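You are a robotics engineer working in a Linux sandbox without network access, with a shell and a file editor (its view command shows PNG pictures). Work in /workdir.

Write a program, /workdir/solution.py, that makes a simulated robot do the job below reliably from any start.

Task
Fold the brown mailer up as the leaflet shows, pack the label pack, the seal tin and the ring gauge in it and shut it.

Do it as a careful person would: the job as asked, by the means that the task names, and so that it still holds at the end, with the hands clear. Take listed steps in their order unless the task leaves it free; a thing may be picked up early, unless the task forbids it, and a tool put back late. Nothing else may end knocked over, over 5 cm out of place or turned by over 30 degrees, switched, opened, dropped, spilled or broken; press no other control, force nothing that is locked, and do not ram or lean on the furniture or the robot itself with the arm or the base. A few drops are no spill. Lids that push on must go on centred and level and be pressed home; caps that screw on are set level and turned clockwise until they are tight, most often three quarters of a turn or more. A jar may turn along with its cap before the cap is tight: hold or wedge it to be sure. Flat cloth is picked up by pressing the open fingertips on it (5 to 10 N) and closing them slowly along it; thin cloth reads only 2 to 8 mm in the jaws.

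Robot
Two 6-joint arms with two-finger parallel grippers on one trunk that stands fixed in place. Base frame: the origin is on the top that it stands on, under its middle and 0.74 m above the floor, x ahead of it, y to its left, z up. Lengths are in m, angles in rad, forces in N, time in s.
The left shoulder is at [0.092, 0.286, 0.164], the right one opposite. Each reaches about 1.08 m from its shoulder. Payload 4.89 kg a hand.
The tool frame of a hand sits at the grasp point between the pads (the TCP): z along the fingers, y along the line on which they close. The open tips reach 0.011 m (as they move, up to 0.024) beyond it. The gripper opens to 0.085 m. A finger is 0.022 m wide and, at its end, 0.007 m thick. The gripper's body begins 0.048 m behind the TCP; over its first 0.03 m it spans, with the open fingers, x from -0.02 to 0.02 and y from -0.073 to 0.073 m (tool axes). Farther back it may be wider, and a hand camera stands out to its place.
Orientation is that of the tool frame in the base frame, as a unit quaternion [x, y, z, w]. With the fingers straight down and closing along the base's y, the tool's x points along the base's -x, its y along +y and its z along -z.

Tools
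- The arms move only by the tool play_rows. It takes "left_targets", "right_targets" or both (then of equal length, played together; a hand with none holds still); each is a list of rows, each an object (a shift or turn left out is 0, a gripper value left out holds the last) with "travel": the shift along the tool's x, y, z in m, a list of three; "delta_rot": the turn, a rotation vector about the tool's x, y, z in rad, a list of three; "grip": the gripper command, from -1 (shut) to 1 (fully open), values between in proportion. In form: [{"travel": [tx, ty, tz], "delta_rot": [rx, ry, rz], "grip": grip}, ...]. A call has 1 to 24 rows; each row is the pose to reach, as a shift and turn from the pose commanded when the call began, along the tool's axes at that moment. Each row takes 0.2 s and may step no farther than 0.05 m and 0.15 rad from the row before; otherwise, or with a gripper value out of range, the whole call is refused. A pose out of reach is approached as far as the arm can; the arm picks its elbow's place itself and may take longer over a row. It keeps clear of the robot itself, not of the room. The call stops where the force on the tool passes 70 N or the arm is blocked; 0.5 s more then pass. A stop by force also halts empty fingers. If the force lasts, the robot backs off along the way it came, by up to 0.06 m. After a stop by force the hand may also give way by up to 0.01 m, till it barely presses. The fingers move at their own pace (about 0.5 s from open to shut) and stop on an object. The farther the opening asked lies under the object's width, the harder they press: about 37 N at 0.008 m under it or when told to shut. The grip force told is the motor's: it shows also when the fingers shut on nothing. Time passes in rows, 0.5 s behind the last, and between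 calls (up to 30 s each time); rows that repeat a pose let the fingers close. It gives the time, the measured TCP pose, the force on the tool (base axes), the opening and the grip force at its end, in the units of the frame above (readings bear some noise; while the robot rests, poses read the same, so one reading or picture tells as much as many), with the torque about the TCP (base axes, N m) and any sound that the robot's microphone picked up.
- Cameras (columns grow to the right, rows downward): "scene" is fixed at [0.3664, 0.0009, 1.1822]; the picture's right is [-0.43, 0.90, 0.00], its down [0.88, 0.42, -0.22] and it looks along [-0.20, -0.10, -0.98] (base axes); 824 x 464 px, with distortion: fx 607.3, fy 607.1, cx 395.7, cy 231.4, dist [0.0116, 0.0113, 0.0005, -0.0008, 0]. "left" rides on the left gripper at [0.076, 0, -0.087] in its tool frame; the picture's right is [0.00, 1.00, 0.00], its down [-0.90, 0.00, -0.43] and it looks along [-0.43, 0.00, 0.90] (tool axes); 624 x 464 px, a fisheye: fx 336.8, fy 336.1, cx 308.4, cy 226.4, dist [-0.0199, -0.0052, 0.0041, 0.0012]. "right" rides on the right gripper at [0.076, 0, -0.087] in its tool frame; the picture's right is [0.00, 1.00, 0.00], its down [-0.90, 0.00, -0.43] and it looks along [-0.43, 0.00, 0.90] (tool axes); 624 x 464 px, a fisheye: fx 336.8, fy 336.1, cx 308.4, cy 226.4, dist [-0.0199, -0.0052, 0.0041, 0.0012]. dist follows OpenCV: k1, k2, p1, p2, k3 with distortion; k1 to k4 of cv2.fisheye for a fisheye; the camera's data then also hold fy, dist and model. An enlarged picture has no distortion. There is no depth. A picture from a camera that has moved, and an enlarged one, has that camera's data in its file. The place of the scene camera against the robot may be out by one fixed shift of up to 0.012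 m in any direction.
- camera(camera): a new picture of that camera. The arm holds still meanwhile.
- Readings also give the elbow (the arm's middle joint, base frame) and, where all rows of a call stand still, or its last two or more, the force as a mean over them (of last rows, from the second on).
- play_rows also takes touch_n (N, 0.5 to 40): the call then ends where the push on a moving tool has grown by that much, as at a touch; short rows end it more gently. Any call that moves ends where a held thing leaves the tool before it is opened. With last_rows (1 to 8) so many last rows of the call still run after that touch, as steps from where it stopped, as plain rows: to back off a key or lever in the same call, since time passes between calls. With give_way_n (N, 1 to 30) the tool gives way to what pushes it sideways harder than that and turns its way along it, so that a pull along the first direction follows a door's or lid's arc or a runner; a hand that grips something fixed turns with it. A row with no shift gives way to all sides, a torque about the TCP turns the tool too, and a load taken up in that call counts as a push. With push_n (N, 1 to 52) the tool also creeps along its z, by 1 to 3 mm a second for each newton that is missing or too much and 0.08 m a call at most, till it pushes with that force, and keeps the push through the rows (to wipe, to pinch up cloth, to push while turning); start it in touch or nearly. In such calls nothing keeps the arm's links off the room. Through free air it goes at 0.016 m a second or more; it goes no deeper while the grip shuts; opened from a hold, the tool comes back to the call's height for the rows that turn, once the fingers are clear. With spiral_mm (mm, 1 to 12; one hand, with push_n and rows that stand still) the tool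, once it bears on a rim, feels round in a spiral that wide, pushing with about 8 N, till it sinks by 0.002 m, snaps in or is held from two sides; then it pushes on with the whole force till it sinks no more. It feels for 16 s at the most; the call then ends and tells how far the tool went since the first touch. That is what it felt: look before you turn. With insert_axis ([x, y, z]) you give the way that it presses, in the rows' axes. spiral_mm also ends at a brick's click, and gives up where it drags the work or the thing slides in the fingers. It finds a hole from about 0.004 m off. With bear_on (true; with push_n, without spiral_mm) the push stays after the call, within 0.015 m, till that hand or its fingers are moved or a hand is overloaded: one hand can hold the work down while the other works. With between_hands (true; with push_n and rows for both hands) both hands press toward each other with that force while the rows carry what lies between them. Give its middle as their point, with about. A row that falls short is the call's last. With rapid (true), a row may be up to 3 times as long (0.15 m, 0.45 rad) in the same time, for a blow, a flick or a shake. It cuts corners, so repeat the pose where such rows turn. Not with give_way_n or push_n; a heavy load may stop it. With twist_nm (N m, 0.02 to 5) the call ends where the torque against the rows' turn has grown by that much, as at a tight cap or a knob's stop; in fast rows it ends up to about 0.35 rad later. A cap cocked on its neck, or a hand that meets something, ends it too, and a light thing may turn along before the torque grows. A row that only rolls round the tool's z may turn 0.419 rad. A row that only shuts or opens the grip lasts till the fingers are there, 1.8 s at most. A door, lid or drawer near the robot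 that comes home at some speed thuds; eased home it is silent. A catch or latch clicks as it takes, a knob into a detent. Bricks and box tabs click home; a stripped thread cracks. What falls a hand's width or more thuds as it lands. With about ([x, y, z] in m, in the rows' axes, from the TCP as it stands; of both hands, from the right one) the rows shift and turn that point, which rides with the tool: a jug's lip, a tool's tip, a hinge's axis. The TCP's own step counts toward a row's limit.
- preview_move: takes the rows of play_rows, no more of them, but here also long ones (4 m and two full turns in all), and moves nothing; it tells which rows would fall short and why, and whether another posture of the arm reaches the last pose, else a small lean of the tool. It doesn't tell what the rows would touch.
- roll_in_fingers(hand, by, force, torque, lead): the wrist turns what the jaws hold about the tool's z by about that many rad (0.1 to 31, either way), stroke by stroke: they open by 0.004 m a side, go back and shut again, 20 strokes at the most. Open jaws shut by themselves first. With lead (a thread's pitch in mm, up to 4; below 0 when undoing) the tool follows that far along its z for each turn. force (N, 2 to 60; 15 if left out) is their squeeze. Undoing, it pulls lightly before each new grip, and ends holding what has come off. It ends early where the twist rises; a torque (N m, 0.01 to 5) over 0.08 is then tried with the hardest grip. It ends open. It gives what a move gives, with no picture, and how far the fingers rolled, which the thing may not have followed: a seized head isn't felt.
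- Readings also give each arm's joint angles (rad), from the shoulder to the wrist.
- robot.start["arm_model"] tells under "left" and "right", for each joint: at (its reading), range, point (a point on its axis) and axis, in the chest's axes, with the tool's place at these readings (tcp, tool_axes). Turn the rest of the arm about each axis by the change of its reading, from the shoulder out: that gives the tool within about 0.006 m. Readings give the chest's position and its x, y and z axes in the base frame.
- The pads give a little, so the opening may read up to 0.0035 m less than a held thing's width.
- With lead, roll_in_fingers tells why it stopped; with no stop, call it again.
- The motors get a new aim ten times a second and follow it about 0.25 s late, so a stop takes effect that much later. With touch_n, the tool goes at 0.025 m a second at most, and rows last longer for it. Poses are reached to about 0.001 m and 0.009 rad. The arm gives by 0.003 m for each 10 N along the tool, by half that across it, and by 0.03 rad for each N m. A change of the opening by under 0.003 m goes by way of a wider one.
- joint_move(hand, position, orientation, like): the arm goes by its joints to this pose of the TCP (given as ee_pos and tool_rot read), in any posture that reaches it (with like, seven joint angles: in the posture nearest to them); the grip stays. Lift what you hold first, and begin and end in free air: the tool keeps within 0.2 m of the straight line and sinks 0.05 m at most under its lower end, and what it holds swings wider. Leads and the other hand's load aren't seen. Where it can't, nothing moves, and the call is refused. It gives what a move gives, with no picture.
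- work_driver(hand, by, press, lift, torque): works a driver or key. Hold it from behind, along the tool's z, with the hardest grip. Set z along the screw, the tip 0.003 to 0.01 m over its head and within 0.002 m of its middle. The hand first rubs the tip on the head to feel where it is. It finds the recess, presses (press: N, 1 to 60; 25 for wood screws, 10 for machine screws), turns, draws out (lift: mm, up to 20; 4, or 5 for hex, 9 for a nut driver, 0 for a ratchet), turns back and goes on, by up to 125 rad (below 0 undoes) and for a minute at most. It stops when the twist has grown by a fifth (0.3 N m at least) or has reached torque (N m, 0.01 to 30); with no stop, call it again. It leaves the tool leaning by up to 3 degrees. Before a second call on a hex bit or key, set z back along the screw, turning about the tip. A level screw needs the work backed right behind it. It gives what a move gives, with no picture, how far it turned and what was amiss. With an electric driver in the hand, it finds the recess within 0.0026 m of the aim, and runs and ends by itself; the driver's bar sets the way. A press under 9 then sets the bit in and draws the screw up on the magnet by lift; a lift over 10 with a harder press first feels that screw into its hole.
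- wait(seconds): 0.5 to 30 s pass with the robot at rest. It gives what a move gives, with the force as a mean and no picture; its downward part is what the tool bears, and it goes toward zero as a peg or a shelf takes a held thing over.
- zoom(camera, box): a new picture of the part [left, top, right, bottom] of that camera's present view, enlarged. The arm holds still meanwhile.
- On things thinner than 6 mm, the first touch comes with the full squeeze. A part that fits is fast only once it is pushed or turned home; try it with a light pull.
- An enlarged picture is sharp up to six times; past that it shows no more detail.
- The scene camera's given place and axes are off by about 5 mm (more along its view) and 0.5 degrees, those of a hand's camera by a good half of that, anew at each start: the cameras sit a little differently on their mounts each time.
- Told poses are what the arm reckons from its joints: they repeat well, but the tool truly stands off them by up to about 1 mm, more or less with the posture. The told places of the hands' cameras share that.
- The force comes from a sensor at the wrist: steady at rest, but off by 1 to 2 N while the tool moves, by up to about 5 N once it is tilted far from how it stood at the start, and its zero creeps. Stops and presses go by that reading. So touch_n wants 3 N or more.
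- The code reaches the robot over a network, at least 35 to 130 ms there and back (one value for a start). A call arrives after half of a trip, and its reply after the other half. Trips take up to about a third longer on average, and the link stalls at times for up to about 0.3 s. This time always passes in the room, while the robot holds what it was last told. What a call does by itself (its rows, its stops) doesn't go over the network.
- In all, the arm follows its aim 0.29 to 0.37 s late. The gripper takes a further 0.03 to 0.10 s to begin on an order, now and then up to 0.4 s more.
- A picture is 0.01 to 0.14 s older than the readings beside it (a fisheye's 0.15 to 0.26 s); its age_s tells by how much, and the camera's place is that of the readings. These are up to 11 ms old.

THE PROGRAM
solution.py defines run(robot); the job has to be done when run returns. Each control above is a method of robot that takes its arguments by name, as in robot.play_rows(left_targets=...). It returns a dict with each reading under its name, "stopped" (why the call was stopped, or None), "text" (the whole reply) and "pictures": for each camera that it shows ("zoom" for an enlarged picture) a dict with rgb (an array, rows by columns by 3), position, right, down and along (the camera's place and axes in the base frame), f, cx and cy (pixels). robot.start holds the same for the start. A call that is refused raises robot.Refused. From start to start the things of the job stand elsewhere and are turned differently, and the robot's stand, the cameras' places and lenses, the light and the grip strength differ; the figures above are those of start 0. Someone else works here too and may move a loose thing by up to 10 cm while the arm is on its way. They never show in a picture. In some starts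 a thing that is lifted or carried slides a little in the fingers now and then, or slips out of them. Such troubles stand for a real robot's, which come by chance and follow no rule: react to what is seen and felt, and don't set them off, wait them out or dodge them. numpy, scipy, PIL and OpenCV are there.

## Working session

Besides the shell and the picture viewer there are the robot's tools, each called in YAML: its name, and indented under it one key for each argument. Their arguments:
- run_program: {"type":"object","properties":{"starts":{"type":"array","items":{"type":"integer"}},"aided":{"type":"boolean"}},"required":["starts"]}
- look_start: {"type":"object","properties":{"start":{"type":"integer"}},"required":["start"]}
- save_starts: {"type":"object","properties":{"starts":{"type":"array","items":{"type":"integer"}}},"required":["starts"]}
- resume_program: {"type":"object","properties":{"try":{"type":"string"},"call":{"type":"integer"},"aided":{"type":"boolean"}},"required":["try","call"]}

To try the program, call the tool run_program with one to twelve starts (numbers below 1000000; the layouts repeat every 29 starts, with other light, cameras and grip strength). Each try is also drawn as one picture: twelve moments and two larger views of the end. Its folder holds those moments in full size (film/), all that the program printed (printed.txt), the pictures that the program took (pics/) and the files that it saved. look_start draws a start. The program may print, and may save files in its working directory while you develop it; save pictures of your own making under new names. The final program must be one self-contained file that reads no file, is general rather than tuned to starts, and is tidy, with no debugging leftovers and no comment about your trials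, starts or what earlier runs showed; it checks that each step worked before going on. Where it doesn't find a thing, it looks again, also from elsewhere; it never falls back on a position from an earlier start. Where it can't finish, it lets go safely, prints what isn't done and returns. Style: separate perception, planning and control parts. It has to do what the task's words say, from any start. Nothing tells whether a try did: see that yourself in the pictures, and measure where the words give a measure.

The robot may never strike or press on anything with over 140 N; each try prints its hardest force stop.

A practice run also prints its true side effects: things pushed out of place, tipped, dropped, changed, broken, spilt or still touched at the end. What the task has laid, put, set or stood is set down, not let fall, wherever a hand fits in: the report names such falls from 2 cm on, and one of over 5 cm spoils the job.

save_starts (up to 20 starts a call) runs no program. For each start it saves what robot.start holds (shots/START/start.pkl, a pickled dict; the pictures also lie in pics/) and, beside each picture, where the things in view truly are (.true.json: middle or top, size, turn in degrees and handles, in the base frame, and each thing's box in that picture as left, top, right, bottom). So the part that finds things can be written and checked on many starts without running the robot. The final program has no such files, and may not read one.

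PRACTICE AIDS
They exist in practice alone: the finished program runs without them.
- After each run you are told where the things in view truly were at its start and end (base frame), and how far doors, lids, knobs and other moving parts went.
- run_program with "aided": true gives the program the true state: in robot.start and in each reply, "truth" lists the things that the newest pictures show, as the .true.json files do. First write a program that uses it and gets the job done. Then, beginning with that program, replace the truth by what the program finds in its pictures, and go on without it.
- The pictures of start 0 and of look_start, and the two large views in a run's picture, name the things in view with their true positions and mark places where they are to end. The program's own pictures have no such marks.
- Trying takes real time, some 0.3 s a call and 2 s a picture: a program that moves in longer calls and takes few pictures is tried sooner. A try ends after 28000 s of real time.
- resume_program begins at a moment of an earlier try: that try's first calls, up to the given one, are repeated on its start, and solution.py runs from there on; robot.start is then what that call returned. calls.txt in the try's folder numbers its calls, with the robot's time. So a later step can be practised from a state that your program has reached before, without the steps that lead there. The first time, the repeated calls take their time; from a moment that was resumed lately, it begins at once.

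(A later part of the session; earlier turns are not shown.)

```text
  # 364 play_rows stopped in row 9 (right hand): the held thing left the tool; the commanded pose is now the measured one
366 893s swung F [0,5,29] [-2,-2,4] lid=47 tf=120
367 895s entered F [0,4,28] [-1,-1,3] lid=65 tf=112
368 898s home F [0,4,28] [0,-1,3] lid=91 tf=88
  see track [ 0.6 -0.7] -0.3 0.95 lid 81/91 tf 92/88
  see sees_shut True [0. 0. 0. 0. 0. 0. 0. 0. 0.]
383 944s after F [1,1,1] [-1,-2,1] 
The mailer is folded, packed and shut.
                                                                                                                                                                                                                                                                                                                                                                                                                                                                                                                                                                                                                                                                                                                                                                                                                                                                                                                                                                                                                                                                                                                                                                                                                                                                                                                                                                                                                                                                                                                                                                                                                                                                                                                                                                                                                                                                                                                                                          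                  
MB 212 cpu 72
BRIEF 3:stmx0 13:stmx0 last 20 shutting the lid

start 96: the program ran to its end; ended at 1036 s after 416 calls; force stops 0; side effects: none; picture: runs/047_start96/film.png
truly, at the start (base frame, m): brown mailer middle [0.288, -0.131, 0.002], turned 99.0 degrees; label pack middle [0.243, -0.578, 0.008], turned -124.0 degrees; brown mailer inside top [0.284, -0.131, 0.003], turned 99.0 degrees; seal tin middle [0.103, 0.082, 0.008], turned 6.0 degrees; ring gauge middle [0.196, 0.18, 0.008], turned 178.0 degrees; brown mailer front wall middle [0.376, -0.117, 0.002], turned to 0.0 degrees (shut 90.0, open 0.0); brown mailer right front ear middle [0.358, -0.003, 0.002], turned to -0.0 degrees (shut 90.0, open 0.0); brown mailer left inner wall middle [0.319, -0.328, 0.002], turned to 0.0 degrees (shut 90.0, open 0.0); brown mailer left front ear middle [0.393, -0.231, 0.002], turned to -0.0 degrees (shut 90.0, open 0.0); brown mailer left wall top middle [0.313, -0.292, 0.002], turned to 0.0 degrees (shut 90.0, open 0.0); brown mailer right outer wall middle [0.268, -0.005, 0.002], turned to -0.0 degrees (shut 90.0, open 0.0); brown mailer right wall top middle [0.263, 0.031, 0.002], turned to 0.0 degrees (shut 90.0, open 0.0); brown mailer left outer wall middle [0.307, -0.256, 0.002], turned to -0.0 degrees (shut 90.0, open 0.0); brown mailer right inner wall middle [0.257, 0.067, 0.002], turned to 0.0 degrees (shut 90.0, open 0.0); brown mailer left back ear middle [0.218, -0.258, 0.002], turned to 0.0 degrees (shut 90.0, open 0.0); brown mailer back wall middle [0.199, -0.144, 0.002], turned to -0.0 degrees (shut 90.0, open 0.0)
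truly, at the end (base frame, m): brown mailer middle [0.352, 0.0, 0.002], turned 88.0 degrees; brown mailer right wall top middle [0.354, 0.09, 0.069], turned to 80.9 degrees (shut 90.0, open 0.0); brown mailer right outer wall middle [0.354, 0.093, 0.035], turned to 89.7 degrees (shut 90.0, open 0.0); brown mailer right inner wall middle [0.354, 0.086, 0.037], turned to 98.4 degrees (shut 90.0, open 0.0); brown mailer lid middle [0.351, 0.0, 0.066], turned to 91.1 degrees (shut 90.0, open 0.0); brown mailer left wall top middle [0.349, -0.09, 0.069], turned to 80.2 degrees (shut 90.0, open 0.0); brown mailer front wall middle [0.409, -0.002, 0.035], turned to 88.8 degrees (shut 90.0, open 0.0); brown mailer tuck flap middle [0.406, -0.002, 0.034], turned to 88.5 degrees (shut 90.0, open 0.0); brown mailer left lid wing middle [0.348, -0.082, 0.042], turned to 91.0 degrees (shut 90.0, open 0.0); brown mailer left outer wall middle [0.349, -0.094, 0.035], turned to 89.7 degrees (shut 90.0, open 0.0); brown mailer left inner wall middle [0.349, -0.087, 0.037], turned to 99.1 degrees (shut 90.0, open 0.0); brown mailer back wall middle [0.296, 0.001, 0.035], turned to 91.1 degrees (shut 90.0, open 0.0)
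truly, parts that move: brown mailer front wall turns from 90 (shut) to 0 (open) degrees: 0 at the start, 0 to 141.4 on the way, 88.8 at the end; brown mailer right front ear turns from 90 (shut) to 0 (open) degrees: -0 at the start, -10.2 to 158 on the way, 89.5 at the end; brown mailer left inner wall turns from 90 (shut) to 0 (open) degrees: 0 at the start, 0 to 110.5 on the way, 99.1 at the end; brown mailer left front ear turns from 90 (shut) to 0 (open) degrees: -0 at the start, -10.2 to 157.5 on the way, 89.5 at the end; brown mailer left wall top turns from 90 (shut) to 0 (open) degrees: 0 at the start, -0.8 to 91.4 on the way, 80.2 at the end; brown mailer right outer wall turns from 90 (shut) to 0 (open) degrees: -0 at the start, -0 to 90.4 on the way, 89.7 at the end; brown mailer right wall top turns from 90 (shut) to 0 (open) degrees: 0 at the start, -1 to 92.6 on the way, 80.9 at the end; brown mailer left outer wall turns from 90 (shut) to 0 (open) degrees: -0 at the start, -0 to 90.4 on the way, 89.7 at the end
ee track [-0.1  0.3] -0.6 0.97 tf 61/61 lid -1/-1
388 953s after F [-2,-3,1] [0,0,1] tf=61
== 21 shutting the lid 388
397 979s astride F [-1,2,27] [0,0,2] lid=2 tf=72
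398 983s 36 F [0,1,26] [0,0,3] lid=32 tf=89
399 986s swung F [-1,1,26] [1,-2,3] lid=47 tf=120
400 988s entered F [0,1,26] [-1,2,2] lid=64 tf=113
401 991s home F [-1,0,26] [1,0,3] lid=91 tf=89
  see track [0.2 0.5] -0.6 0.96 lid 81/91 tf 92/88
  see sees_shut True [0. 0. 0. 0. 0. 0. 0. 0. 0.]
416 1036s after F [-2,-3,2] [0,-1,1] 
The mailer is folded, packed and shut.
                                                                                                                                                                                                                                                                                                                                                                                                                                                                                                                                                                                                                                                                                                                                                                                                                                                                                                                                                                                                                                                                                                                                                                                                                                                                                                                                                                                                                                                                                                                                                                                                                                                                                                                                                                                                                                                                                                                                                                            
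MB 212 cpu 67
BRIEF 4:stmx0 14:stmx0 last 21 shutting the lid

start 97: the program ran to its end; ended at 963 s after 371 calls; force stops 0; side effects: none; picture: runs/047_start97/film.png
truly, at the start (base frame, m): brown mailer middle [0.171, -0.048, 0.002], turned 113.0 degrees; label pack middle [0.216, -0.361, 0.008], turned 118.0 degrees; brown mailer inside top [0.168, -0.049, 0.003], turned 113.0 degrees; seal tin middle [0.217, 0.239, 0.008], turned -147.0 degrees; ring gauge middle [0.293, 0.354, 0.008], turned -163.0 degrees; brown mailer left front ear middle [0.298, -0.119, 0.002], turned to -0.0 degrees (shut 90.0, open 0.0); brown mailer left inner wall middle [0.25, -0.232, 0.002], turned to 0.0 degrees (shut 90.0, open 0.0); brown mailer left wall top middle [0.236, -0.198, 0.002], turned to 0.0 degrees (shut 90.0, open 0.0); brown mailer left outer wall middle [0.221, -0.165, 0.002], turned to -0.0 degrees (shut 90.0, open 0.0); brown mailer front wall middle [0.254, -0.013, 0.002], turned to 0.0 degrees (shut 90.0, open 0.0)
truly, at the end (base frame, m): brown mailer middle [0.329, 0.0, 0.002], turned 90.0 degrees; label pack middle [0.216, -0.361, 0.008], turned 118.0 degrees; brown mailer inside top [0.325, 0.0, 0.003], turned 90.0 degrees; seal tin middle [0.241, 0.279, 0.008], turned -132.0 degrees; ring gauge middle [0.293, 0.354, 0.008], turned -163.0 degrees; brown mailer right lid wing middle [0.274, 0.107, 0.124], turned to 0.6 degrees (shut 90.0, open 0.0); brown mailer right wall top middle [0.329, 0.09, 0.069], turned to 80.0 degrees (shut 90.0, open 0.0); brown mailer left lid wing middle [0.272, -0.106, 0.123], turned to 1.1 degrees (shut 90.0, open 0.0); brown mailer tuck flap middle [0.273, 0.001, 0.208], turned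 to 0.1 degrees (shut 90.0, open 0.0); brown mailer left wall top middle [0.328, -0.09, 0.069], turned to 80.4 degrees (shut 90.0, open 0.0); brown mailer right outer wall middle [0.329, 0.094, 0.035], turned to 89.7 degrees (shut 90.0, open 0.0); brown mailer right inner wall middle [0.329, 0.087, 0.037], turned to 99.3 degrees (shut 90.0, open 0.0); brown mailer lid middle [0.273, 0.001, 0.124], turned to 0.6 degrees (shut 90.0, open 0.0); brown mailer left outer wall middle [0.328, -0.093, 0.035], turned to 89.7 degrees (shut 90.0, open 0.0); brown mailer left inner wall middle [0.328, -0.086, 0.037], turned to 98.9 degrees (shut 90.0, open 0.0); brown mailer front wall middle [0.386, 0.0, 0.035], turned to 89.4 degrees (shut 90.0, open 0.0)
truly, parts that move: brown mailer left front ear turns from 90 (shut) to 0 (open) degrees: -0 at the start, -14.2 to 156.5 on the way, 89.5 at the end; brown mailer left inner wall turns from 90 (shut) to 0 (open) degrees: 0 at the start, 0 to 110 on the way, 98.9 at the end; brown mailer left wall top turns from 90 (shut) to 0 (open) degrees: 0 at the start, -0.8 to 92.6 on the way, 80.4 at the end; brown mailer left outer wall turns from 90 (shut) to 0 (open) degrees: -0 at the start, -0 to 90.4 on the way, 89.7 at the end; brown mailer front wall turns from 90 (shut) to 0 (open) degrees: 0 at the start, 0 to 143.2 on the way, 89.4 at the end; brown mailer right front ear turns from 90 (shut) to 0 (open) degrees: -0 at the start, -14.2 to 157.2 on the way, 89.5 at the end; brown mailer right outer wall turns from 90 (shut) to 0 (open) degrees: -0 at the start, -0 to 90.4 on the way, 89.7 at the end; brown mailer back wall turns from 90 (shut) to 0 (open) degrees: -0 at the start, -0 to 141 on the way, 89.9 at the end
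3.6 249.7] {}
  travel to [68. 65. 26. 71. 88.  6.] [-361.1  107.1   50.3] {}
  see locate lp [0. 0. 0.] -1
  # 362 play_rows left hand out of reach, approached as far as the arm can: row 5 (row 5: the arm would meet the robot's body; short by 0.011 m and 0.0 rad)
packing the label pack: the left arm fell short of its way
  see track [0.9 0.3] -0.6 0.93
371 963s after F [-4,1,-2] [-4,1,2] 
Giving up: packing the label pack did not work. Not done: pack the label pack; pack the seal tin; pack the ring gauge; shut the mailer
                                                                                                                                                                                                                                                                                                                                                                                                                                                                                                                                                                                                                                                                                                                                                                                                                                                                                                                                                                                                                                                                                                                                                                                                                                                                                                                                                                                                                                                                                                                                                                                                                                                                                                                                                                                                                                                                                                                                                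                            
MB 210 cpu 127
BRIEF 14:stmx0 15:ptlpx4 last 15 packing the label pack

start 103: the program ran to its end; ended at 1045 s after 422 calls; force stops 0; side effects: none; picture: runs/047_start103/film.png
truly, at the start (base frame, m): brown mailer middle [0.331, -0.148, 0.002], turned 81.0 degrees; label pack middle [0.18, -0.611, 0.008], turned -157.0 degrees; brown mailer inside top [0.327, -0.147, 0.003], turned 81.0 degrees; seal tin middle [0.328, 0.189, 0.008], turned 92.0 degrees; ring gauge middle [0.15, 0.08, 0.008], turned 18.0 degrees; brown mailer right outer wall middle [0.35, -0.022, 0.002], turned to -0.0 degrees (shut 90.0, open 0.0); brown mailer right front ear middle [0.436, -0.047, 0.002], turned to -0.0 degrees (shut 90.0, open 0.0); brown mailer right wall top middle [0.356, 0.014, 0.002], turned to 0.0 degrees (shut 90.0, open 0.0); brown mailer right inner wall middle [0.361, 0.05, 0.002], turned to 0.0 degrees (shut 90.0, open 0.0); brown mailer right back ear middle [0.261, -0.021, 0.002], turned to 0.0 degrees (shut 90.0, open 0.0); brown mailer front wall middle [0.42, -0.161, 0.002], turned to 0.0 degrees (shut 90.0, open 0.0); brown mailer back wall middle [0.242, -0.134, 0.002], turned to -0.0 degrees (shut 90.0, open 0.0); brown mailer right lid wing middle [0.171, -0.015, 0.002], turned to 0.0 degrees (shut 90.0, open 0.0); brown mailer left front ear middle [0.402, -0.275, 0.002], turned to -0.0 degrees (shut 90.0, open 0.0); brown mailer lid middle [0.155, -0.121, 0.002], turned to -0.0 degrees (shut 90.0, open 0.0); brown mailer left outer wall middle [0.312, -0.273, 0.002], turned to -0.0 degrees (shut 90.0, open 0.0)
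truly, at the end (base frame, m): brown mailer middle [0.378, 0.0, 0.002], turned 89.0 degrees; brown mailer right wall top middle [0.379, 0.09, 0.069], turned to 81.1 degrees (shut 90.0, open 0.0); brown mailer right front ear middle [0.412, 0.089, 0.034], turned to 89.9 degrees (shut 90.0, open 0.0); brown mailer right outer wall middle [0.38, 0.093, 0.035], turned to 89.7 degrees (shut 90.0, open 0.0); brown mailer right inner wall middle [0.379, 0.086, 0.037], turned to 98.3 degrees (shut 90.0, open 0.0); brown mailer lid middle [0.378, 0.0, 0.066], turned to 91.1 degrees (shut 90.0, open 0.0); brown mailer left wall top middle [0.376, -0.09, 0.069], turned to 80.6 degrees (shut 90.0, open 0.0); brown mailer front wall middle [0.435, -0.001, 0.035], turned to 88.2 degrees (shut 90.0, open 0.0); brown mailer tuck flap middle [0.432, -0.001, 0.034], turned to 88.5 degrees (shut 90.0, open 0.0); brown mailer left lid wing middle [0.375, -0.081, 0.042], turned to 92.0 degrees (shut 90.0, open 0.0); brown mailer left outer wall middle [0.376, -0.094, 0.035], turned to 89.7 degrees (shut 90.0, open 0.0); brown mailer left inner wall middle [0.376, -0.087, 0.037], turned to 98.7 degrees (shut 90.0, open 0.0); brown mailer back wall middle [0.322, 0.001, 0.035], turned to 91.1 degrees (shut 90.0, open 0.0)
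truly, parts that move: brown mailer right outer wall turns from 90 (shut) to 0 (open) degrees: -0 at the start, -0.3 to 90.4 on the way, 89.7 at the end; brown mailer right front ear turns from 90 (shut) to 0 (open) degrees: -0 at the start, -11.7 to 156.6 on the way, 89.9 at the end; brown mailer right wall top turns from 90 (shut) to 0 (open) degrees: 0 at the start, -1.1 to 92.1 on the way, 81.1 at the end; brown mailer right inner wall turns from 90 (shut) to 0 (open) degrees: 0 at the start, 0 to 105.9 on the way, 98.3 at the end; brown mailer right back ear turns from 90 (shut) to 0 (open) degrees: 0 at the start, -11.3 to 157.5 on the way, 90 at the end; brown mailer front wall turns from 90 (shut) to 0 (open) degrees: 0 at the start, 0 to 142.1 on the way, 88.2 at the end; brown mailer back wall turns from 90 (shut) to 0 (open) degrees: -0 at the start, -0 to 141.6 on the way, 91.1 at the end; brown mailer right lid wing turns from 90 (shut) to 0 (open) degrees: 0 at the start, 0 to 155.2 on the way, 92.2 at the end
e track [-0.2 -0.5] 0.0 0.96 tf 60/61 lid -2/-1
394 961s after F [1,0,-2] [0,0,-1] tf=61
== 22 shutting the lid 394
403 988s astride F [1,3,23] [-1,0,1] lid=2 tf=72
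404 992s 36 F [2,3,23] [-1,0,3] lid=33 tf=89
405 995s swung F [2,3,23] [1,-1,3] lid=46 tf=121
406 997s entered F [2,3,23] [1,-3,2] lid=64 tf=112
407 1000s home F [1,3,23] [0,-1,2] lid=91 tf=89
  see track [-0.3  0.1] 0.1 0.95 lid 81/91 tf 93/88
  see sees_shut True [0. 0. 0. 0. 0. 0. 0. 0. 0.]
422 1045s after F [1,-1,-2] [0,0,-1] 
The mailer is folded, packed and shut.
                                                                                                                                                                                                                                                                                                                                                                                                                                                                                                                                                                                                                                                                                                                                                                                                                                                                                                                                                                                                                                                                                                                                                                                                                                                                                                                                                                                                                                                                                                                                                                                                                                                                                                                                                                                                                                                                                                                                                                            
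MB 215 cpu 71
BRIEF 5:stmx0 15:stmx0 last 22 shutting the lid

start 106: the program ran to its end; ended at 969 s after 385 calls; force stops 0; side effects: none; picture: runs/047_start106/film.png
truly, at the start (base frame, m): brown mailer middle [0.16, 0.014, 0.002], turned 96.0 degrees; label pack middle [0.323, -0.375, 0.008], turned -49.0 degrees; brown mailer inside top [0.156, 0.014, 0.003], turned 96.0 degrees; seal tin middle [0.033, 0.225, 0.008], turned 176.0 degrees; ring gauge middle [0.29, 0.333, 0.008], turned 121.0 degrees; brown mailer left front ear middle [0.26, -0.09, 0.002], turned to -0.0 degrees (shut 90.0, open 0.0); brown mailer right front ear middle [0.235, 0.139, 0.002], turned to -0.0 degrees (shut 90.0, open 0.0); brown mailer front wall middle [0.249, 0.024, 0.002], turned to 0.0 degrees (shut 90.0, open 0.0)
truly, at the end (base frame, m): brown mailer right wall top middle [0.354, 0.09, 0.069], turned to 81.3 degrees (shut 90.0, open 0.0); brown mailer right outer wall middle [0.354, 0.093, 0.035], turned to 89.7 degrees (shut 90.0, open 0.0); brown mailer right lid wing middle [0.353, 0.081, 0.041], turned to 92.3 degrees (shut 90.0, open 0.0); brown mailer right inner wall middle [0.354, 0.086, 0.037], turned to 98.0 degrees (shut 90.0, open 0.0); brown mailer lid middle [0.352, 0.0, 0.066], turned to 91.2 degrees (shut 90.0, open 0.0); brown mailer left wall top middle [0.35, -0.09, 0.069], turned to 80.2 degrees (shut 90.0, open 0.0); brown mailer front wall middle [0.409, -0.001, 0.035], turned to 89.0 degrees (shut 90.0, open 0.0); brown mailer tuck flap middle [0.406, -0.001, 0.034], turned to 88.4 degrees (shut 90.0, open 0.0); brown mailer left lid wing middle [0.349, -0.081, 0.042], turned to 92.0 degrees (shut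 90.0, open 0.0); brown mailer left outer wall middle [0.35, -0.094, 0.035], turned to 89.7 degrees (shut 90.0, open 0.0); brown mailer left inner wall middle [0.351, -0.087, 0.037], turned to 99.1 degrees (shut 90.0, open 0.0); brown mailer back wall middle [0.296, 0.001, 0.035], turned to 91.1 degrees (shut 90.0, open 0.0)
truly, parts that move: brown mailer left front ear turns from 90 (shut) to 0 (open) degrees: -0 at the start, -12 to 155.9 on the way, 89.5 at the end; brown mailer right front ear turns from 90 (shut) to 0 (open) degrees: -0 at the start, -12 to 159.8 on the way, 89.5 at the end; brown mailer front wall turns from 90 (shut) to 0 (open) degrees: 0 at the start, 0 to 142.2 on the way, 89 at the end; brown mailer right inner wall turns from 90 (shut) to 0 (open) degrees: 0 at the start, 0 to 110.3 on the way, 98 at the end; brown mailer left inner wall turns from 90 (shut) to 0 (open) degrees: 0 at the start, 0 to 110.5 on the way, 99.1 at the end; brown mailer right outer wall turns from 90 (shut) to 0 (open) degrees: -0 at the start, -0 to 90.4 on the way, 89.7 at the end; brown mailer right wall top turns from 90 (shut) to 0 (open) degrees: 0 at the start, -1 to 92.1 on the way, 81.3 at the end; brown mailer left outer wall turns from 90 (shut) to 0 (open) degrees: -0 at the start, -0 to 90.4 on the way, 89.7 at the end
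ack [-0.5  1.1] -0.1 0.97 tf 61/61 lid -2/-1
357 887s after F [-3,1,-3] [3,-2,-2] tf=61
== 20 shutting the lid 357
366 912s astride F [-1,3,25] [2,0,3] lid=2 tf=73
367 917s 36 F [-1,2,24] [2,0,5] lid=31 tf=89
368 919s swung F [0,3,24] [2,-3,1] lid=46 tf=122
369 921s entered F [-1,2,24] [2,-2,3] lid=64 tf=114
370 924s home F [0,2,24] [3,-1,2] lid=91 tf=89
  see track [-0.4  0. ] -0.2 0.96 lid 81/91 tf 93/88
  see sees_shut True [0. 0. 0. 0. 0. 0. 0. 0. 0.]
385 969s after F [-2,0,-2] [3,-3,-1] 
The mailer is folded, packed and shut.
                                                                                                                                                                                                                                                                                                                                                                                                                                                                                                                                                                                                                                                                                                                                                                                                                                                                                                                                                                                                                                                                                                                                                                                                                                                                                                                                                                                                                                                                                                                                                                                                                                                                                                                                                                                                                                                                                                                                       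                                     
MB 213 cpu 68
BRIEF 3:stmx0 13:stmx0 last 20 shutting the lid

start 110: the program ran to its end; ended at 964 s after 399 calls; force stops 0; side effects: none; picture: runs/047_start110/film.png
truly, at the start (base frame, m): brown mailer middle [0.194, 0.063, 0.002], turned 119.0 degrees; label pack middle [0.364, -0.266, 0.008], turned 42.0 degrees; brown mailer inside top [0.19, 0.062, 0.003], turned 119.0 degrees; seal tin middle [0.37, 0.332, 0.008], turned 4.0 degrees; ring gauge middle [0.228, 0.267, 0.008], turned -38.0 degrees; brown mailer left front ear middle [0.327, 0.005, 0.002], turned to -0.0 degrees (shut 90.0, open 0.0); brown mailer left inner wall middle [0.29, -0.112, 0.002], turned to 0.0 degrees (shut 90.0, open 0.0); brown mailer left wall top middle [0.272, -0.08, 0.002], turned to 0.0 degrees (shut 90.0, open 0.0); brown mailer left outer wall middle [0.255, -0.048, 0.002], turned to -0.0 degrees (shut 90.0, open 0.0); brown mailer front wall middle [0.272, 0.107, 0.002], turned to 0.0 degrees (shut 90.0, open 0.0)
truly, at the end (base frame, m): brown mailer right wall top middle [0.382, 0.129, 0.069], turned to 81.2 degrees (shut 90.0, open 0.0); brown mailer right outer wall middle [0.383, 0.132, 0.035], turned to 89.6 degrees (shut 90.0, open 0.0); brown mailer right inner wall middle [0.382, 0.125, 0.037], turned to 98.1 degrees (shut 90.0, open 0.0); brown mailer left wall top middle [0.379, -0.051, 0.069], turned to 80.3 degrees (shut 90.0, open 0.0); brown mailer lid middle [0.38, 0.039, 0.066], turned to 91.3 degrees (shut 90.0, open 0.0); brown mailer front wall middle [0.438, 0.038, 0.035], turned to 88.9 degrees (shut 90.0, open 0.0); brown mailer tuck flap middle [0.435, 0.038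, 0.034], turned to 88.4 degrees (shut 90.0, open 0.0); brown mailer left lid wing middle [0.378, -0.043, 0.041], turned to 91.2 degrees (shut 90.0, open 0.0); brown mailer left outer wall middle [0.379, -0.055, 0.035], turned to 89.7 degrees (shut 90.0, open 0.0); brown mailer left inner wall middle [0.379, -0.047, 0.037], turned to 99.0 degrees (shut 90.0, open 0.0); brown mailer back wall middle [0.325, 0.04, 0.035], turned to 91.1 degrees (shut 90.0, open 0.0)
truly, parts that move: brown mailer left front ear turns from 90 (shut) to 0 (open) degrees: -0 at the start, -11.5 to 157.8 on the way, 89.5 at the end; brown mailer left inner wall turns from 90 (shut) to 0 (open) degrees: 0 at the start, 0 to 110 on the way, 99 at the end; brown mailer left wall top turns from 90 (shut) to 0 (open) degrees: 0 at the start, -0.8 to 92.1 on the way, 80.3 at the end; brown mailer left outer wall turns from 90 (shut) to 0 (open) degrees: -0 at the start, -0 to 90.4 on the way, 89.7 at the end; brown mailer front wall turns from 90 (shut) to 0 (open) degrees: 0 at the start, 0 to 142 on the way, 88.9 at the end; brown mailer right front ear turns from 90 (shut) to 0 (open) degrees: -0 at the start, -11.5 to 155.4 on the way, 89.5 at the end; brown mailer right outer wall turns from 90 (shut) to 0 (open) degrees: -0 at the start, -0.3 to 90.4 on the way, 89.6 at the end; brown mailer back wall turns from 90 (shut) to 0 (open) degrees: -0 at the start, -0 to 138.6 on the way, 91.1 at the end
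=103
  see track [0.5 0. ] 0.2 0.96 tf 61/61 lid -2/-1
371 883s after F [2,-1,0] [3,-4,3] tf=61
== 21 shutting the lid 371
380 908s astride F [1,5,25] [0,0,3] lid=2 tf=74
381 912s 36 F [1,4,24] [2,-2,6] lid=33 tf=88
382 915s swung F [1,4,25] [2,-6,5] lid=49 tf=122
383 916s entered F [1,4,24] [0,-4,6] lid=65 tf=115
384 920s home F [1,3,24] [2,-1,4] lid=91 tf=88
  see track [0.6 0.7] 0.1 0.96 lid 81/91 tf 93/88
  see sees_shut True [0. 0. 0. 0. 0. 0. 0. 0. 0.]
399 964s after F [2,0,0] [3,-4,3] 
The mailer is folded, packed and shut.
                                                                                                                                                                                                                                                                                                                                                                                                                                                                                                                                                                                                                                                                                                                                                                                                                                                                                                                                                                                                                                                                                                                                                                                                                                                                                                                                                                                                                                                                                                                                                                                                                                                                                                                                                                                                                                                                                                                                       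                                     
MB 214 cpu 72
BRIEF 4:stmx0 14:stmx0 last 21 shutting the lid

start 111: the program ran to its end; ended at 1114 s after 471 calls; force stops 0; side effects: none; picture: runs/047_start111/film.png
truly, at the start (base frame, m): brown mailer middle [0.171, 0.26, 0.002], turned 85.0 degrees; label pack middle [0.111, -0.127, 0.008], turned -70.0 degrees; brown mailer inside top [0.167, 0.261, 0.003], turned 85.0 degrees; seal tin middle [0.157, 0.612, 0.008], turned -169.0 degrees; ring gauge middle [0.299, 0.478, 0.008], turned -73.0 degrees; brown mailer left front ear middle [0.251, 0.139, 0.002], turned to -0.0 degrees (shut 90.0, open 0.0); brown mailer front wall middle [0.261, 0.253, 0.002], turned to 0.0 degrees (shut 90.0, open 0.0); brown mailer left wall top middle [0.158, 0.097, 0.002], turned to 0.0 degrees (shut 90.0, open 0.0); brown mailer left inner wall middle [0.156, 0.061, 0.002], turned to 0.0 degrees (shut 90.0, open 0.0); brown mailer left outer wall middle [0.161, 0.134, 0.002], turned to -0.0 degrees (shut 90.0, open 0.0); brown mailer right front ear middle [0.269, 0.368, 0.002], turned to -0.0 degrees (shut 90.0, open 0.0); brown mailer left back ear middle [0.074, 0.153, 0.002], turned to 0.0 degrees (shut 90.0, open 0.0); brown mailer right inner wall middle [0.187, 0.46, 0.002], turned to 0.0 degrees (shut 90.0, open 0.0)
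truly, at the end (base frame, m): brown mailer middle [0.332, 0.0, 0.002], turned 89.0 degrees; brown mailer right wall top middle [0.333, 0.09, 0.069], turned to 80.5 degrees (shut 90.0, open 0.0); brown mailer right outer wall middle [0.333, 0.094, 0.035], turned to 89.7 degrees (shut 90.0, open 0.0); brown mailer right inner wall middle [0.333, 0.086, 0.037], turned to 98.8 degrees (shut 90.0, open 0.0); brown mailer lid middle [0.332, 0.0, 0.066], turned to 91.2 degrees (shut 90.0, open 0.0); brown mailer front wall middle [0.389, 0.0, 0.035], turned to 88.8 degrees (shut 90.0, open 0.0); brown mailer tuck flap middle [0.386, 0.0, 0.034], turned to 88.4 degrees (shut 90.0, open 0.0); brown mailer left wall top middle [0.331, -0.09, 0.069], turned to 80.4 degrees (shut 90.0, open 0.0); brown mailer left front ear middle [0.363, -0.09, 0.034], turned to 89.5 degrees (shut 90.0, open 0.0); brown mailer left lid wing middle [0.33, -0.081, 0.041], turned to 91.9 degrees (shut 90.0, open 0.0); brown mailer left outer wall middle [0.331, -0.093, 0.035], turned to 89.7 degrees (shut 90.0, open 0.0); brown mailer left inner wall middle [0.331, -0.086, 0.037], turned to 98.9 degrees (shut 90.0, open 0.0); brown mailer back wall middle [0.276, 0.001, 0.035], turned to 91.1 degrees (shut 90.0, open 0.0)
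truly, parts that move: brown mailer left front ear turns from 90 (shut) to 0 (open) degrees: -0 at the start, -11.4 to 156.7 on the way, 89.5 at the end; brown mailer front wall turns from 90 (shut) to 0 (open) degrees: 0 at the start, 0 to 141.9 on the way, 88.8 at the end; brown mailer left wall top turns from 90 (shut) to 0 (open) degrees: 0 at the start, -0.8 to 92.8 on the way, 80.4 at the end; brown mailer left inner wall turns from 90 (shut) to 0 (open) degrees: 0 at the start, 0 to 110.5 on the way, 98.9 at the end; brown mailer left outer wall turns from 90 (shut) to 0 (open) degrees: -0 at the start, -0 to 90.4 on the way, 89.7 at the end; brown mailer right front ear turns from 90 (shut) to 0 (open) degrees: -0 at the start, -11.4 to 157 on the way, 89.7 at the end; brown mailer left back ear turns from 90 (shut) to 0 (open) degrees: 0 at the start, -9.9 to 154.8 on the way, 89.5 at the end; brown mailer right inner wall turns from 90 (shut) to 0 (open) degrees: 0 at the start, 0 to 110.2 on the way, 98.8 at the end
1 0.97 tf 60/60 lid -1/0
443 1033s after F [-1,-1,2] [-1,-3,-3] tf=60
== 22 shutting the lid 443
452 1058s astride F [0,3,26] [0,-2,1] tf=76
453 1062s 36 F [0,2,26] [0,-2,1] lid=33 tf=91
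454 1065s swung F [0,2,26] [0,-5,3] lid=47 tf=126
455 1067s entered F [0,2,26] [0,-2,3] lid=64 tf=119
456 1070s home F [0,2,25] [0,-2,4] lid=91 tf=88 box [ 0 -2  2] 0 0
  see track [-0.8  0.2] 0.1 0.96 lid 80/91 tf 92/88
  see sees_shut True [0. 0. 0. 0. 0. 0. 0. 0. 0.]
471 1114s after F [0,0,2] [-1,-3,-3] 
The mailer is folded, packed and shut.
                                                                                                                                                                                                                                                                                                                                                                                                                                                                                                                                                                                                                                                                                                                                                                                                                                                                                                                                                                                                                                                                                                                                                                                                                                                                                                                                                                                                                                                                                                                                                                                                                                                                                                                                                                                                                                                                                                                                                                            
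MB 210 cpu 82
BRIEF 15:stmx0 16:ptlpx2 last 22 shutting the lid

start 113: the program ran to its end; ended at 987 s after 404 calls; force stops 0; side effects: none; picture: runs/047_start113/film.png
truly, at the start (base frame, m): brown mailer middle [0.212, -0.058, 0.002], turned 122.0 degrees; label pack middle [0.38, -0.528, 0.008], turned -84.0 degrees; brown mailer inside top [0.209, -0.06, 0.003], turned 122.0 degrees; seal tin middle [0.147, 0.22, 0.008], turned -146.0 degrees; ring gauge middle [0.239, 0.208, 0.008], turned -178.0 degrees; brown mailer front wall middle [0.289, -0.011, 0.002], turned to 0.0 degrees (shut 90.0, open 0.0); brown mailer left front ear middle [0.348, -0.109, 0.002], turned to -0.0 degrees (shut 90.0, open 0.0)
truly, at the end (base frame, m): brown mailer middle [0.378, -0.001, 0.002], turned 88.0 degrees; brown mailer right wall top middle [0.381, 0.089, 0.069], turned to 81.5 degrees (shut 90.0, open 0.0); brown mailer right front ear middle [0.413, 0.087, 0.034], turned to 89.6 degrees (shut 90.0, open 0.0); brown mailer right outer wall middle [0.381, 0.092, 0.035], turned to 89.7 degrees (shut 90.0, open 0.0); brown mailer right inner wall middle [0.381, 0.085, 0.037], turned to 97.8 degrees (shut 90.0, open 0.0); brown mailer lid middle [0.378, -0.001, 0.066], turned to 91.3 degrees (shut 90.0, open 0.0); brown mailer left wall top middle [0.374, -0.091, 0.069], turned to 80.3 degrees (shut 90.0, open 0.0); brown mailer front wall middle [0.435, -0.004, 0.035], turned to 88.9 degrees (shut 90.0, open 0.0); brown mailer tuck flap middle [0.432, -0.003, 0.034], turned to 88.4 degrees (shut 90.0, open 0.0); brown mailer left lid wing middle [0.373, -0.082, 0.041], turned to 92.2 degrees (shut 90.0, open 0.0); brown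 mailer left outer wall middle [0.374, -0.095, 0.035], turned to 89.7 degrees (shut 90.0, open 0.0); brown mailer left inner wall middle [0.374, -0.088, 0.037], turned to 99.0 degrees (shut 90.0, open 0.0); brown mailer back wall middle [0.322, 0.001, 0.035], turned to 91.1 degrees (shut 90.0, open 0.0)
truly, parts that move: brown mailer front wall turns from 90 (shut) to 0 (open) degrees: 0 at the start, 0 to 142.6 on the way, 88.9 at the end; brown mailer left front ear turns from 90 (shut) to 0 (open) degrees: -0 at the start, -12.9 to 154.6 on the way, 89.5 at the end; brown mailer left inner wall turns from 90 (shut) to 0 (open) degrees: 0 at the start, 0 to 110.5 on the way, 99 at the end; brown mailer left wall top turns from 90 (shut) to 0 (open) degrees: 0 at the start, -0.8 to 92.4 on the way, 80.3 at the end; brown mailer left outer wall turns from 90 (shut) to 0 (open) degrees: -0 at the start, -0 to 90.4 on the way, 89.7 at the end; brown mailer left back ear turns from 90 (shut) to 0 (open) degrees: 0 at the start, -9.9 to 153 on the way, 89.5 at the end; brown mailer left lid wing turns from 90 (shut) to 0 (open) degrees: 0 at the start, 0 to 155.2 on the way, 92.2 at the end; brown mailer right front ear turns from 90 (shut) to 0 (open) degrees: -0 at the start, -12.9 to 154.7 on the way, 89.6 at the end
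ee track [-0.2  0.5] -0.3 0.96 tf 61/61 lid -1/0
376 904s after F [-1,1,-1] [-1,-1,3] tf=61
== 21 shutting the lid 376
385 930s astride F [2,5,23] [0,1,3] lid=2 tf=75
386 935s 36 F [1,5,23] [0,2,2] lid=32 tf=93
387 937s swung F [1,5,23] [1,-3,3] lid=46 tf=124
388 939s entered F [1,4,23] [-1,-2,4] lid=64 tf=116
389 942s home F [1,4,23] [0,-1,3] lid=91 tf=88
  see track [-0.1  0.9] -0.4 0.96 lid 81/91 tf 92/88
  see sees_shut True [0. 0. 0. 0. 0. 0. 0. 0. 0.]
404 986s after F [0,1,0] [-1,-1,2] 
The mailer is folded, packed and shut.
                                                                                                                                                                                                                                                                                                                                                                                                                                                                                                                                                                                                                                                                                                                                                                                                                                                                                                                                                                                                                                                                                                                                                                                                                                                                                                                                                                                                                                                                                                                                                                                                                                                                                                                                                                                                                                                                                                                                       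                                     
MB 212 cpu 72
BRIEF 4:stmx0 14:stmx0 last 21 shutting the lid

start 115: the program ran to its end; ended at 981 s after 397 calls; force stops 0; side effects: none; picture: runs/047_start115/film.png
truly, at the start (base frame, m): brown mailer middle [0.214, -0.1, 0.002], turned 66.0 degrees; label pack middle [0.265, -0.382, 0.008], turned 153.0 degrees; brown mailer inside top [0.211, -0.099, 0.003], turned 66.0 degrees; seal tin middle [0.236, 0.242, 0.008], turned 9.0 degrees; ring gauge middle [-0.005, 0.223, 0.008], turned -97.0 degrees; brown mailer left front ear middle [0.249, -0.241, 0.002], turned to -0.0 degrees (shut 90.0, open 0.0); brown mailer right front ear middle [0.342, -0.031, 0.002], turned to -0.0 degrees (shut 90.0, open 0.0); brown mailer right inner wall middle [0.295, 0.083, 0.002], turned to 0.0 degrees (shut 90.0, open 0.0); brown mailer front wall middle [0.296, -0.136, 0.002], turned to 0.0 degrees (shut 90.0, open 0.0); brown mailer right wall top middle [0.28, 0.05, 0.002], turned to 0.0 degrees (shut 90.0, open 0.0); brown mailer right outer wall middle [0.265, 0.016, 0.002], turned to -0.0 degrees (shut 90.0, open 0.0)
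truly, at the end (base frame, m): brown mailer right wall top middle [0.35, 0.091, 0.069], turned to 80.0 degrees (shut 90.0, open 0.0); brown mailer right outer wall middle [0.35, 0.094, 0.035], turned to 89.7 degrees (shut 90.0, open 0.0); brown mailer right inner wall middle [0.35, 0.087, 0.037], turned to 99.3 degrees (shut 90.0, open 0.0); brown mailer lid middle [0.35, 0.001, 0.066], turned to 91.2 degrees (shut 90.0, open 0.0); brown mailer front wall middle [0.408, 0.001, 0.035], turned to 88.8 degrees (shut 90.0, open 0.0); brown mailer tuck flap middle [0.404, 0.001, 0.034], turned to 88.4 degrees (shut 90.0, open 0.0); brown mailer left wall top middle [0.351, -0.089, 0.069], turned to 80.1 degrees (shut 90.0, open 0.0); brown mailer left lid wing middle [0.349, -0.081, 0.041], turned to 91.0 degrees (shut 90.0, open 0.0); brown mailer left outer wall middle [0.351, -0.093, 0.035], turned to 89.7 degrees (shut 90.0, open 0.0); brown mailer left inner wall middle [0.351, -0.086, 0.037], turned to 99.2 degrees (shut 90.0, open 0.0); brown mailer back wall middle [0.295, 0.001, 0.035], turned to 91.1 degrees (shut 90.0, open 0.0)
truly, parts that move: brown mailer left front ear turns from 90 (shut) to 0 (open) degrees: -0 at the start, -14.2 to 156.3 on the way, 89.5 at the end; brown mailer right front ear turns from 90 (shut) to 0 (open) degrees: -0 at the start, -14.2 to 157.2 on the way, 89.8 at the end; brown mailer right inner wall turns from 90 (shut) to 0 (open) degrees: 0 at the start, 0 to 109.3 on the way, 99.3 at the end; brown mailer front wall turns from 90 (shut) to 0 (open) degrees: 0 at the start, 0 to 143.2 on the way, 88.8 at the end; brown mailer right wall top turns from 90 (shut) to 0 (open) degrees: 0 at the start, -0.9 to 91.7 on the way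, 80 at the end; brown mailer right outer wall turns from 90 (shut) to 0 (open) degrees: -0 at the start, -0.4 to 90.4 on the way, 89.7 at the end; brown mailer left inner wall turns from 90 (shut) to 0 (open) degrees: 0 at the start, 0 to 110 on the way, 99.2 at the end; brown mailer left wall top turns from 90 (shut) to 0 (open) degrees: 0 at the start, -0.8 to 92.7 on the way, 80.1 at the end
t hand): the held thing left the tool; the commanded pose is now the measured one
  # 379 play_rows stopped in row 1 (right hand): the held thing left the tool; the commanded pose is now the measured one
381 932s swung F [2,5,28] [0,-3,2] lid=47 tf=123
382 934s entered F [2,5,27] [-1,3,2] lid=65 tf=118
383 938s home F [1,5,27] [0,0,4] lid=91 tf=88
  see track [-0.3  0.7] -0.4 0.97 lid 81/91 tf 92/88
  see sees_shut True [0. 0. 0. 0. 0. 0. 0. 0. 0.]
397 981s after F [2,0,0] [0,1,1] 
The mailer is folded, packed and shut.
                                                                                                                                                                                                                                                                                                                                                                                                                                                                                                                                                                                                                                                                                                                                                                                                                                                                                                                                                                                                                                                                                                                                                                                                                                                                                                                                                                                                                                                                                                                                   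                                                                                                                                                                                                                                                                                                                                                                                                                                         
MB 213 cpu 70
BRIEF 3:stmx0 12:ltrowx2 13:stmx0 last 20 shutting the lid
```

```bash
cd /workdir; for s in 91 97; do echo "--- $s"; sed -n '/packing the label pack/,$p' runs/047_start$s/printed.txt | cut -c1-230 | grep -v "^ *$"; done; for s in 88 111 115; do echo "--- $s"; grep -n -E "^(packing|locking|folding|a thing|moving|shutting|sliding)|# " runs/047_start$s/printed.txt | cut -c1-200; done
```

```text
--- 91
== 14 packing the label pack 227
  # 231 play_rows left hand out of reach, approached as far as the arm can: row 24 (row 24: the arm would meet the robot's body; short by 0.016 m and 0.0 rad)
  # 232 play_rows left hand out of reach, approached as far as the arm can: row 1 (row 1: the arm would meet the robot's body; short by 0.013 m and 0.0 rad)
packing the label pack: the left arm fell short of its way
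  see track [0.1 0.3] -0.0 0.97
  # 246 play_rows left hand out of reach, approached as far as the arm can: row 10 (row 10: the arm would meet the robot's body; short by 0.003 m and 0.0 rad)
  # 247 play_rows left hand out of reach, approached as far as the arm can: row 1 (row 1: the arm would meet the robot's body; short by 0.013 m and 0.0 rad)
packing the label pack: the left arm fell short of its way
  see track [0.1 0.3] -0.1 0.97
  # 261 play_rows left hand out of reach, approached as far as the arm can: row 22 (row 22: the arm would meet the robot's body; short by 0.016 m and 0.0 rad)
  # 262 play_rows left hand out of reach, approached as far as the arm can: row 1 (row 1: the arm would meet the robot's body; short by 0.013 m and 0.0 rad)
packing the label pack: the left arm fell short of its way
  see track [0.1 0.3] -0.1 0.97
  # 276 play_rows left hand out of reach, approached as far as the arm can: row 19 (row 19: the arm would meet the robot's body; short by 0.016 m and 0.0 rad)
  # 277 play_rows left hand out of reach, approached as far as the arm can: row 1 (row 1: the arm would meet the robot's body; short by 0.013 m and 0.0 rad)
packing the label pack: the left arm fell short of its way
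  see track [-0.   0.4] -0.0 0.97
287 820s after F [-3,1,-1] [1,-1,1] 
Giving up: packing the label pack did not work. Not done: pack the label pack; pack the seal tin; pack the ring gauge; shut the mailer
MB 210 cpu 73
BRIEF 3:stmx0 13:stmx0 14:ptlpx4 last 14 packing the label pack
--- 97
== 15 packing the label pack 275
  see locate lp [0. 0. 0.] 2
  # 281 play_rows left hand out of reach, approached as far as the arm can: row 4 (row 4: the arm would meet the robot's body; short by 0.004 m and 0.0 rad)
  travel from [ -8.   1. 108.  64.  50.  32.] [159.6 -71.5 248. ] {}
  travel to [68. 65. 27. 72. 87.  8.] [-361.1  108.9   50.3] {'other': 7.4}
  travel from [ -8.   1. 108.  64.  50.  32.] [159.6 -71.5 248. ] {}
  travel to [68. 65. 27. 72. 87.  8.] [-361.1  108.9   50.3] {}
  see locate lp [0. 0. 0.] -1
  # 290 play_rows left hand out of reach, approached as far as the arm can: row 5 (row 5: the arm would meet the robot's body; short by 0.011 m and 0.0 rad)
packing the label pack: the left arm fell short of its way
  see track [0.9 0. ] -0.7 0.92
  see locate lp [0. 0. 0.] 0
  # 305 play_rows left hand out of reach, approached as far as the arm can: row 4 (row 4: the arm would meet the robot's body; short by 0.006 m and 0.0 rad)
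  travel from [ -8.   1. 108.  64.  50.  33.] [158.9 -71.  249.1] {}
  travel to [68. 65. 27. 72. 88.  6.] [-361.2  108.2   50.3] {}
  travel from [ -8.   1. 108.  64.  50.  33.] [158.9 -71.  249.1] {}
  travel to [68. 65. 27. 72. 88.  6.] [-361.2  108.2   50.3] {}
  see locate lp [0. 0. 0.] -1
  # 314 play_rows left hand out of reach, approached as far as the arm can: row 5 (row 5: the arm would meet the robot's body; short by 0.011 m and 0.0 rad)
packing the label pack: the left arm fell short of its way
  see track [1.  0.1] -0.6 0.94
  see locate lp [-0.5 -0.9  0. ] 1
  # 329 play_rows left hand out of reach, approached as far as the arm can: row 5 (row 5: the arm would meet the robot's body; short by 0.014 m and 0.0 rad)
  travel from [ -8.   1. 108.  64.  50.  32.] [159.4 -72.1 247.9] {}
  travel to [68. 65. 27. 72. 88.  7.] [-361.2  107.5   50.3] {'other': 7.8}
  travel from [ -8.   1. 108.  64.  50.  32.] [159.4 -72.1 247.9] {}
  travel to [68. 65. 27. 72. 88.  7.] [-361.2  107.5   50.3] {}
  see locate lp [0. 0. 0.] -1
  # 338 play_rows left hand out of reach, approached as far as the arm can: row 5 (row 5: the arm would meet the robot's body; short by 0.01 m and 0.0 rad)
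packing the label pack: the left arm fell short of its way
  see track [0.9 0.3] -0.6 0.93
  see locate lp [-0.5 -0.9  0. ] 0
  # 353 play_rows left hand out of reach, approached as far as the arm can: row 4 (row 4: the arm would meet the robot's body; short by 0.004 m and 0.0 rad)
  travel from [ -8.   1. 107.  63.  50.  33.] [158.  -73.6 249.7] {}
  travel to [68. 65. 26. 71. 88.  6.] [-361.1  107.1   50.3] {}
  travel from [ -8.   1. 107.  63.  50.  33.] [158.  -73.6 249.7] {}
  travel to [68. 65. 26. 71. 88.  6.] [-361.1  107.1   50.3] {}
  see locate lp [0. 0. 0.] -1
  # 362 play_rows left hand out of reach, approached as far as the arm can: row 5 (row 5: the arm would meet the robot's body; short by 0.011 m and 0.0 rad)
packing the label pack: the left arm fell short of its way
  see track [0.9 0.3] -0.6 0.93
371 963s after F [-4,1,-2] [-4,1,2] 
Giving up: packing the label pack did not work. Not done: pack the label pack; pack the seal tin; pack the ring gauge; shut the mailer
MB 210 cpu 127
BRIEF 14:stmx0 15:ptlpx4 last 15 packing the label pack
--- 88
59:  # 182 play_rows heard: click, click
83:  # 247 play_rows heard: click, click
91:  # 263 play_rows left hand out of reach, approached as far as the arm can: row 5 (row 5: the arm would meet the robot's body; short by 0.013 m and 0.0 rad)
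132:  # 417 play_rows stopped in row 9 (right hand): the held thing left the tool; the commanded pose is now the measured one
133:  # 419 play_rows stopped in row 1 (right hand): the held thing left the tool; the commanded pose is now the measured one
--- 111
74:  # 247 play_rows heard: click, click
87:  # 288 play_rows heard: click, click
96:  # 309 play_rows stopped in row 1 (right hand): the held thing left the tool; the commanded pose is now the measured one
97:a thing slipped out of the right hand
--- 115
60:  # 179 play_rows heard: click, click
82:  # 242 play_rows heard: click, click
124:  # 377 play_rows stopped in row 9 (right hand): the held thing left the tool; the commanded pose is now the measured one
125:  # 379 play_rows stopped in row 1 (right hand): the held thing left the tool; the commanded pose is now the measured one
```

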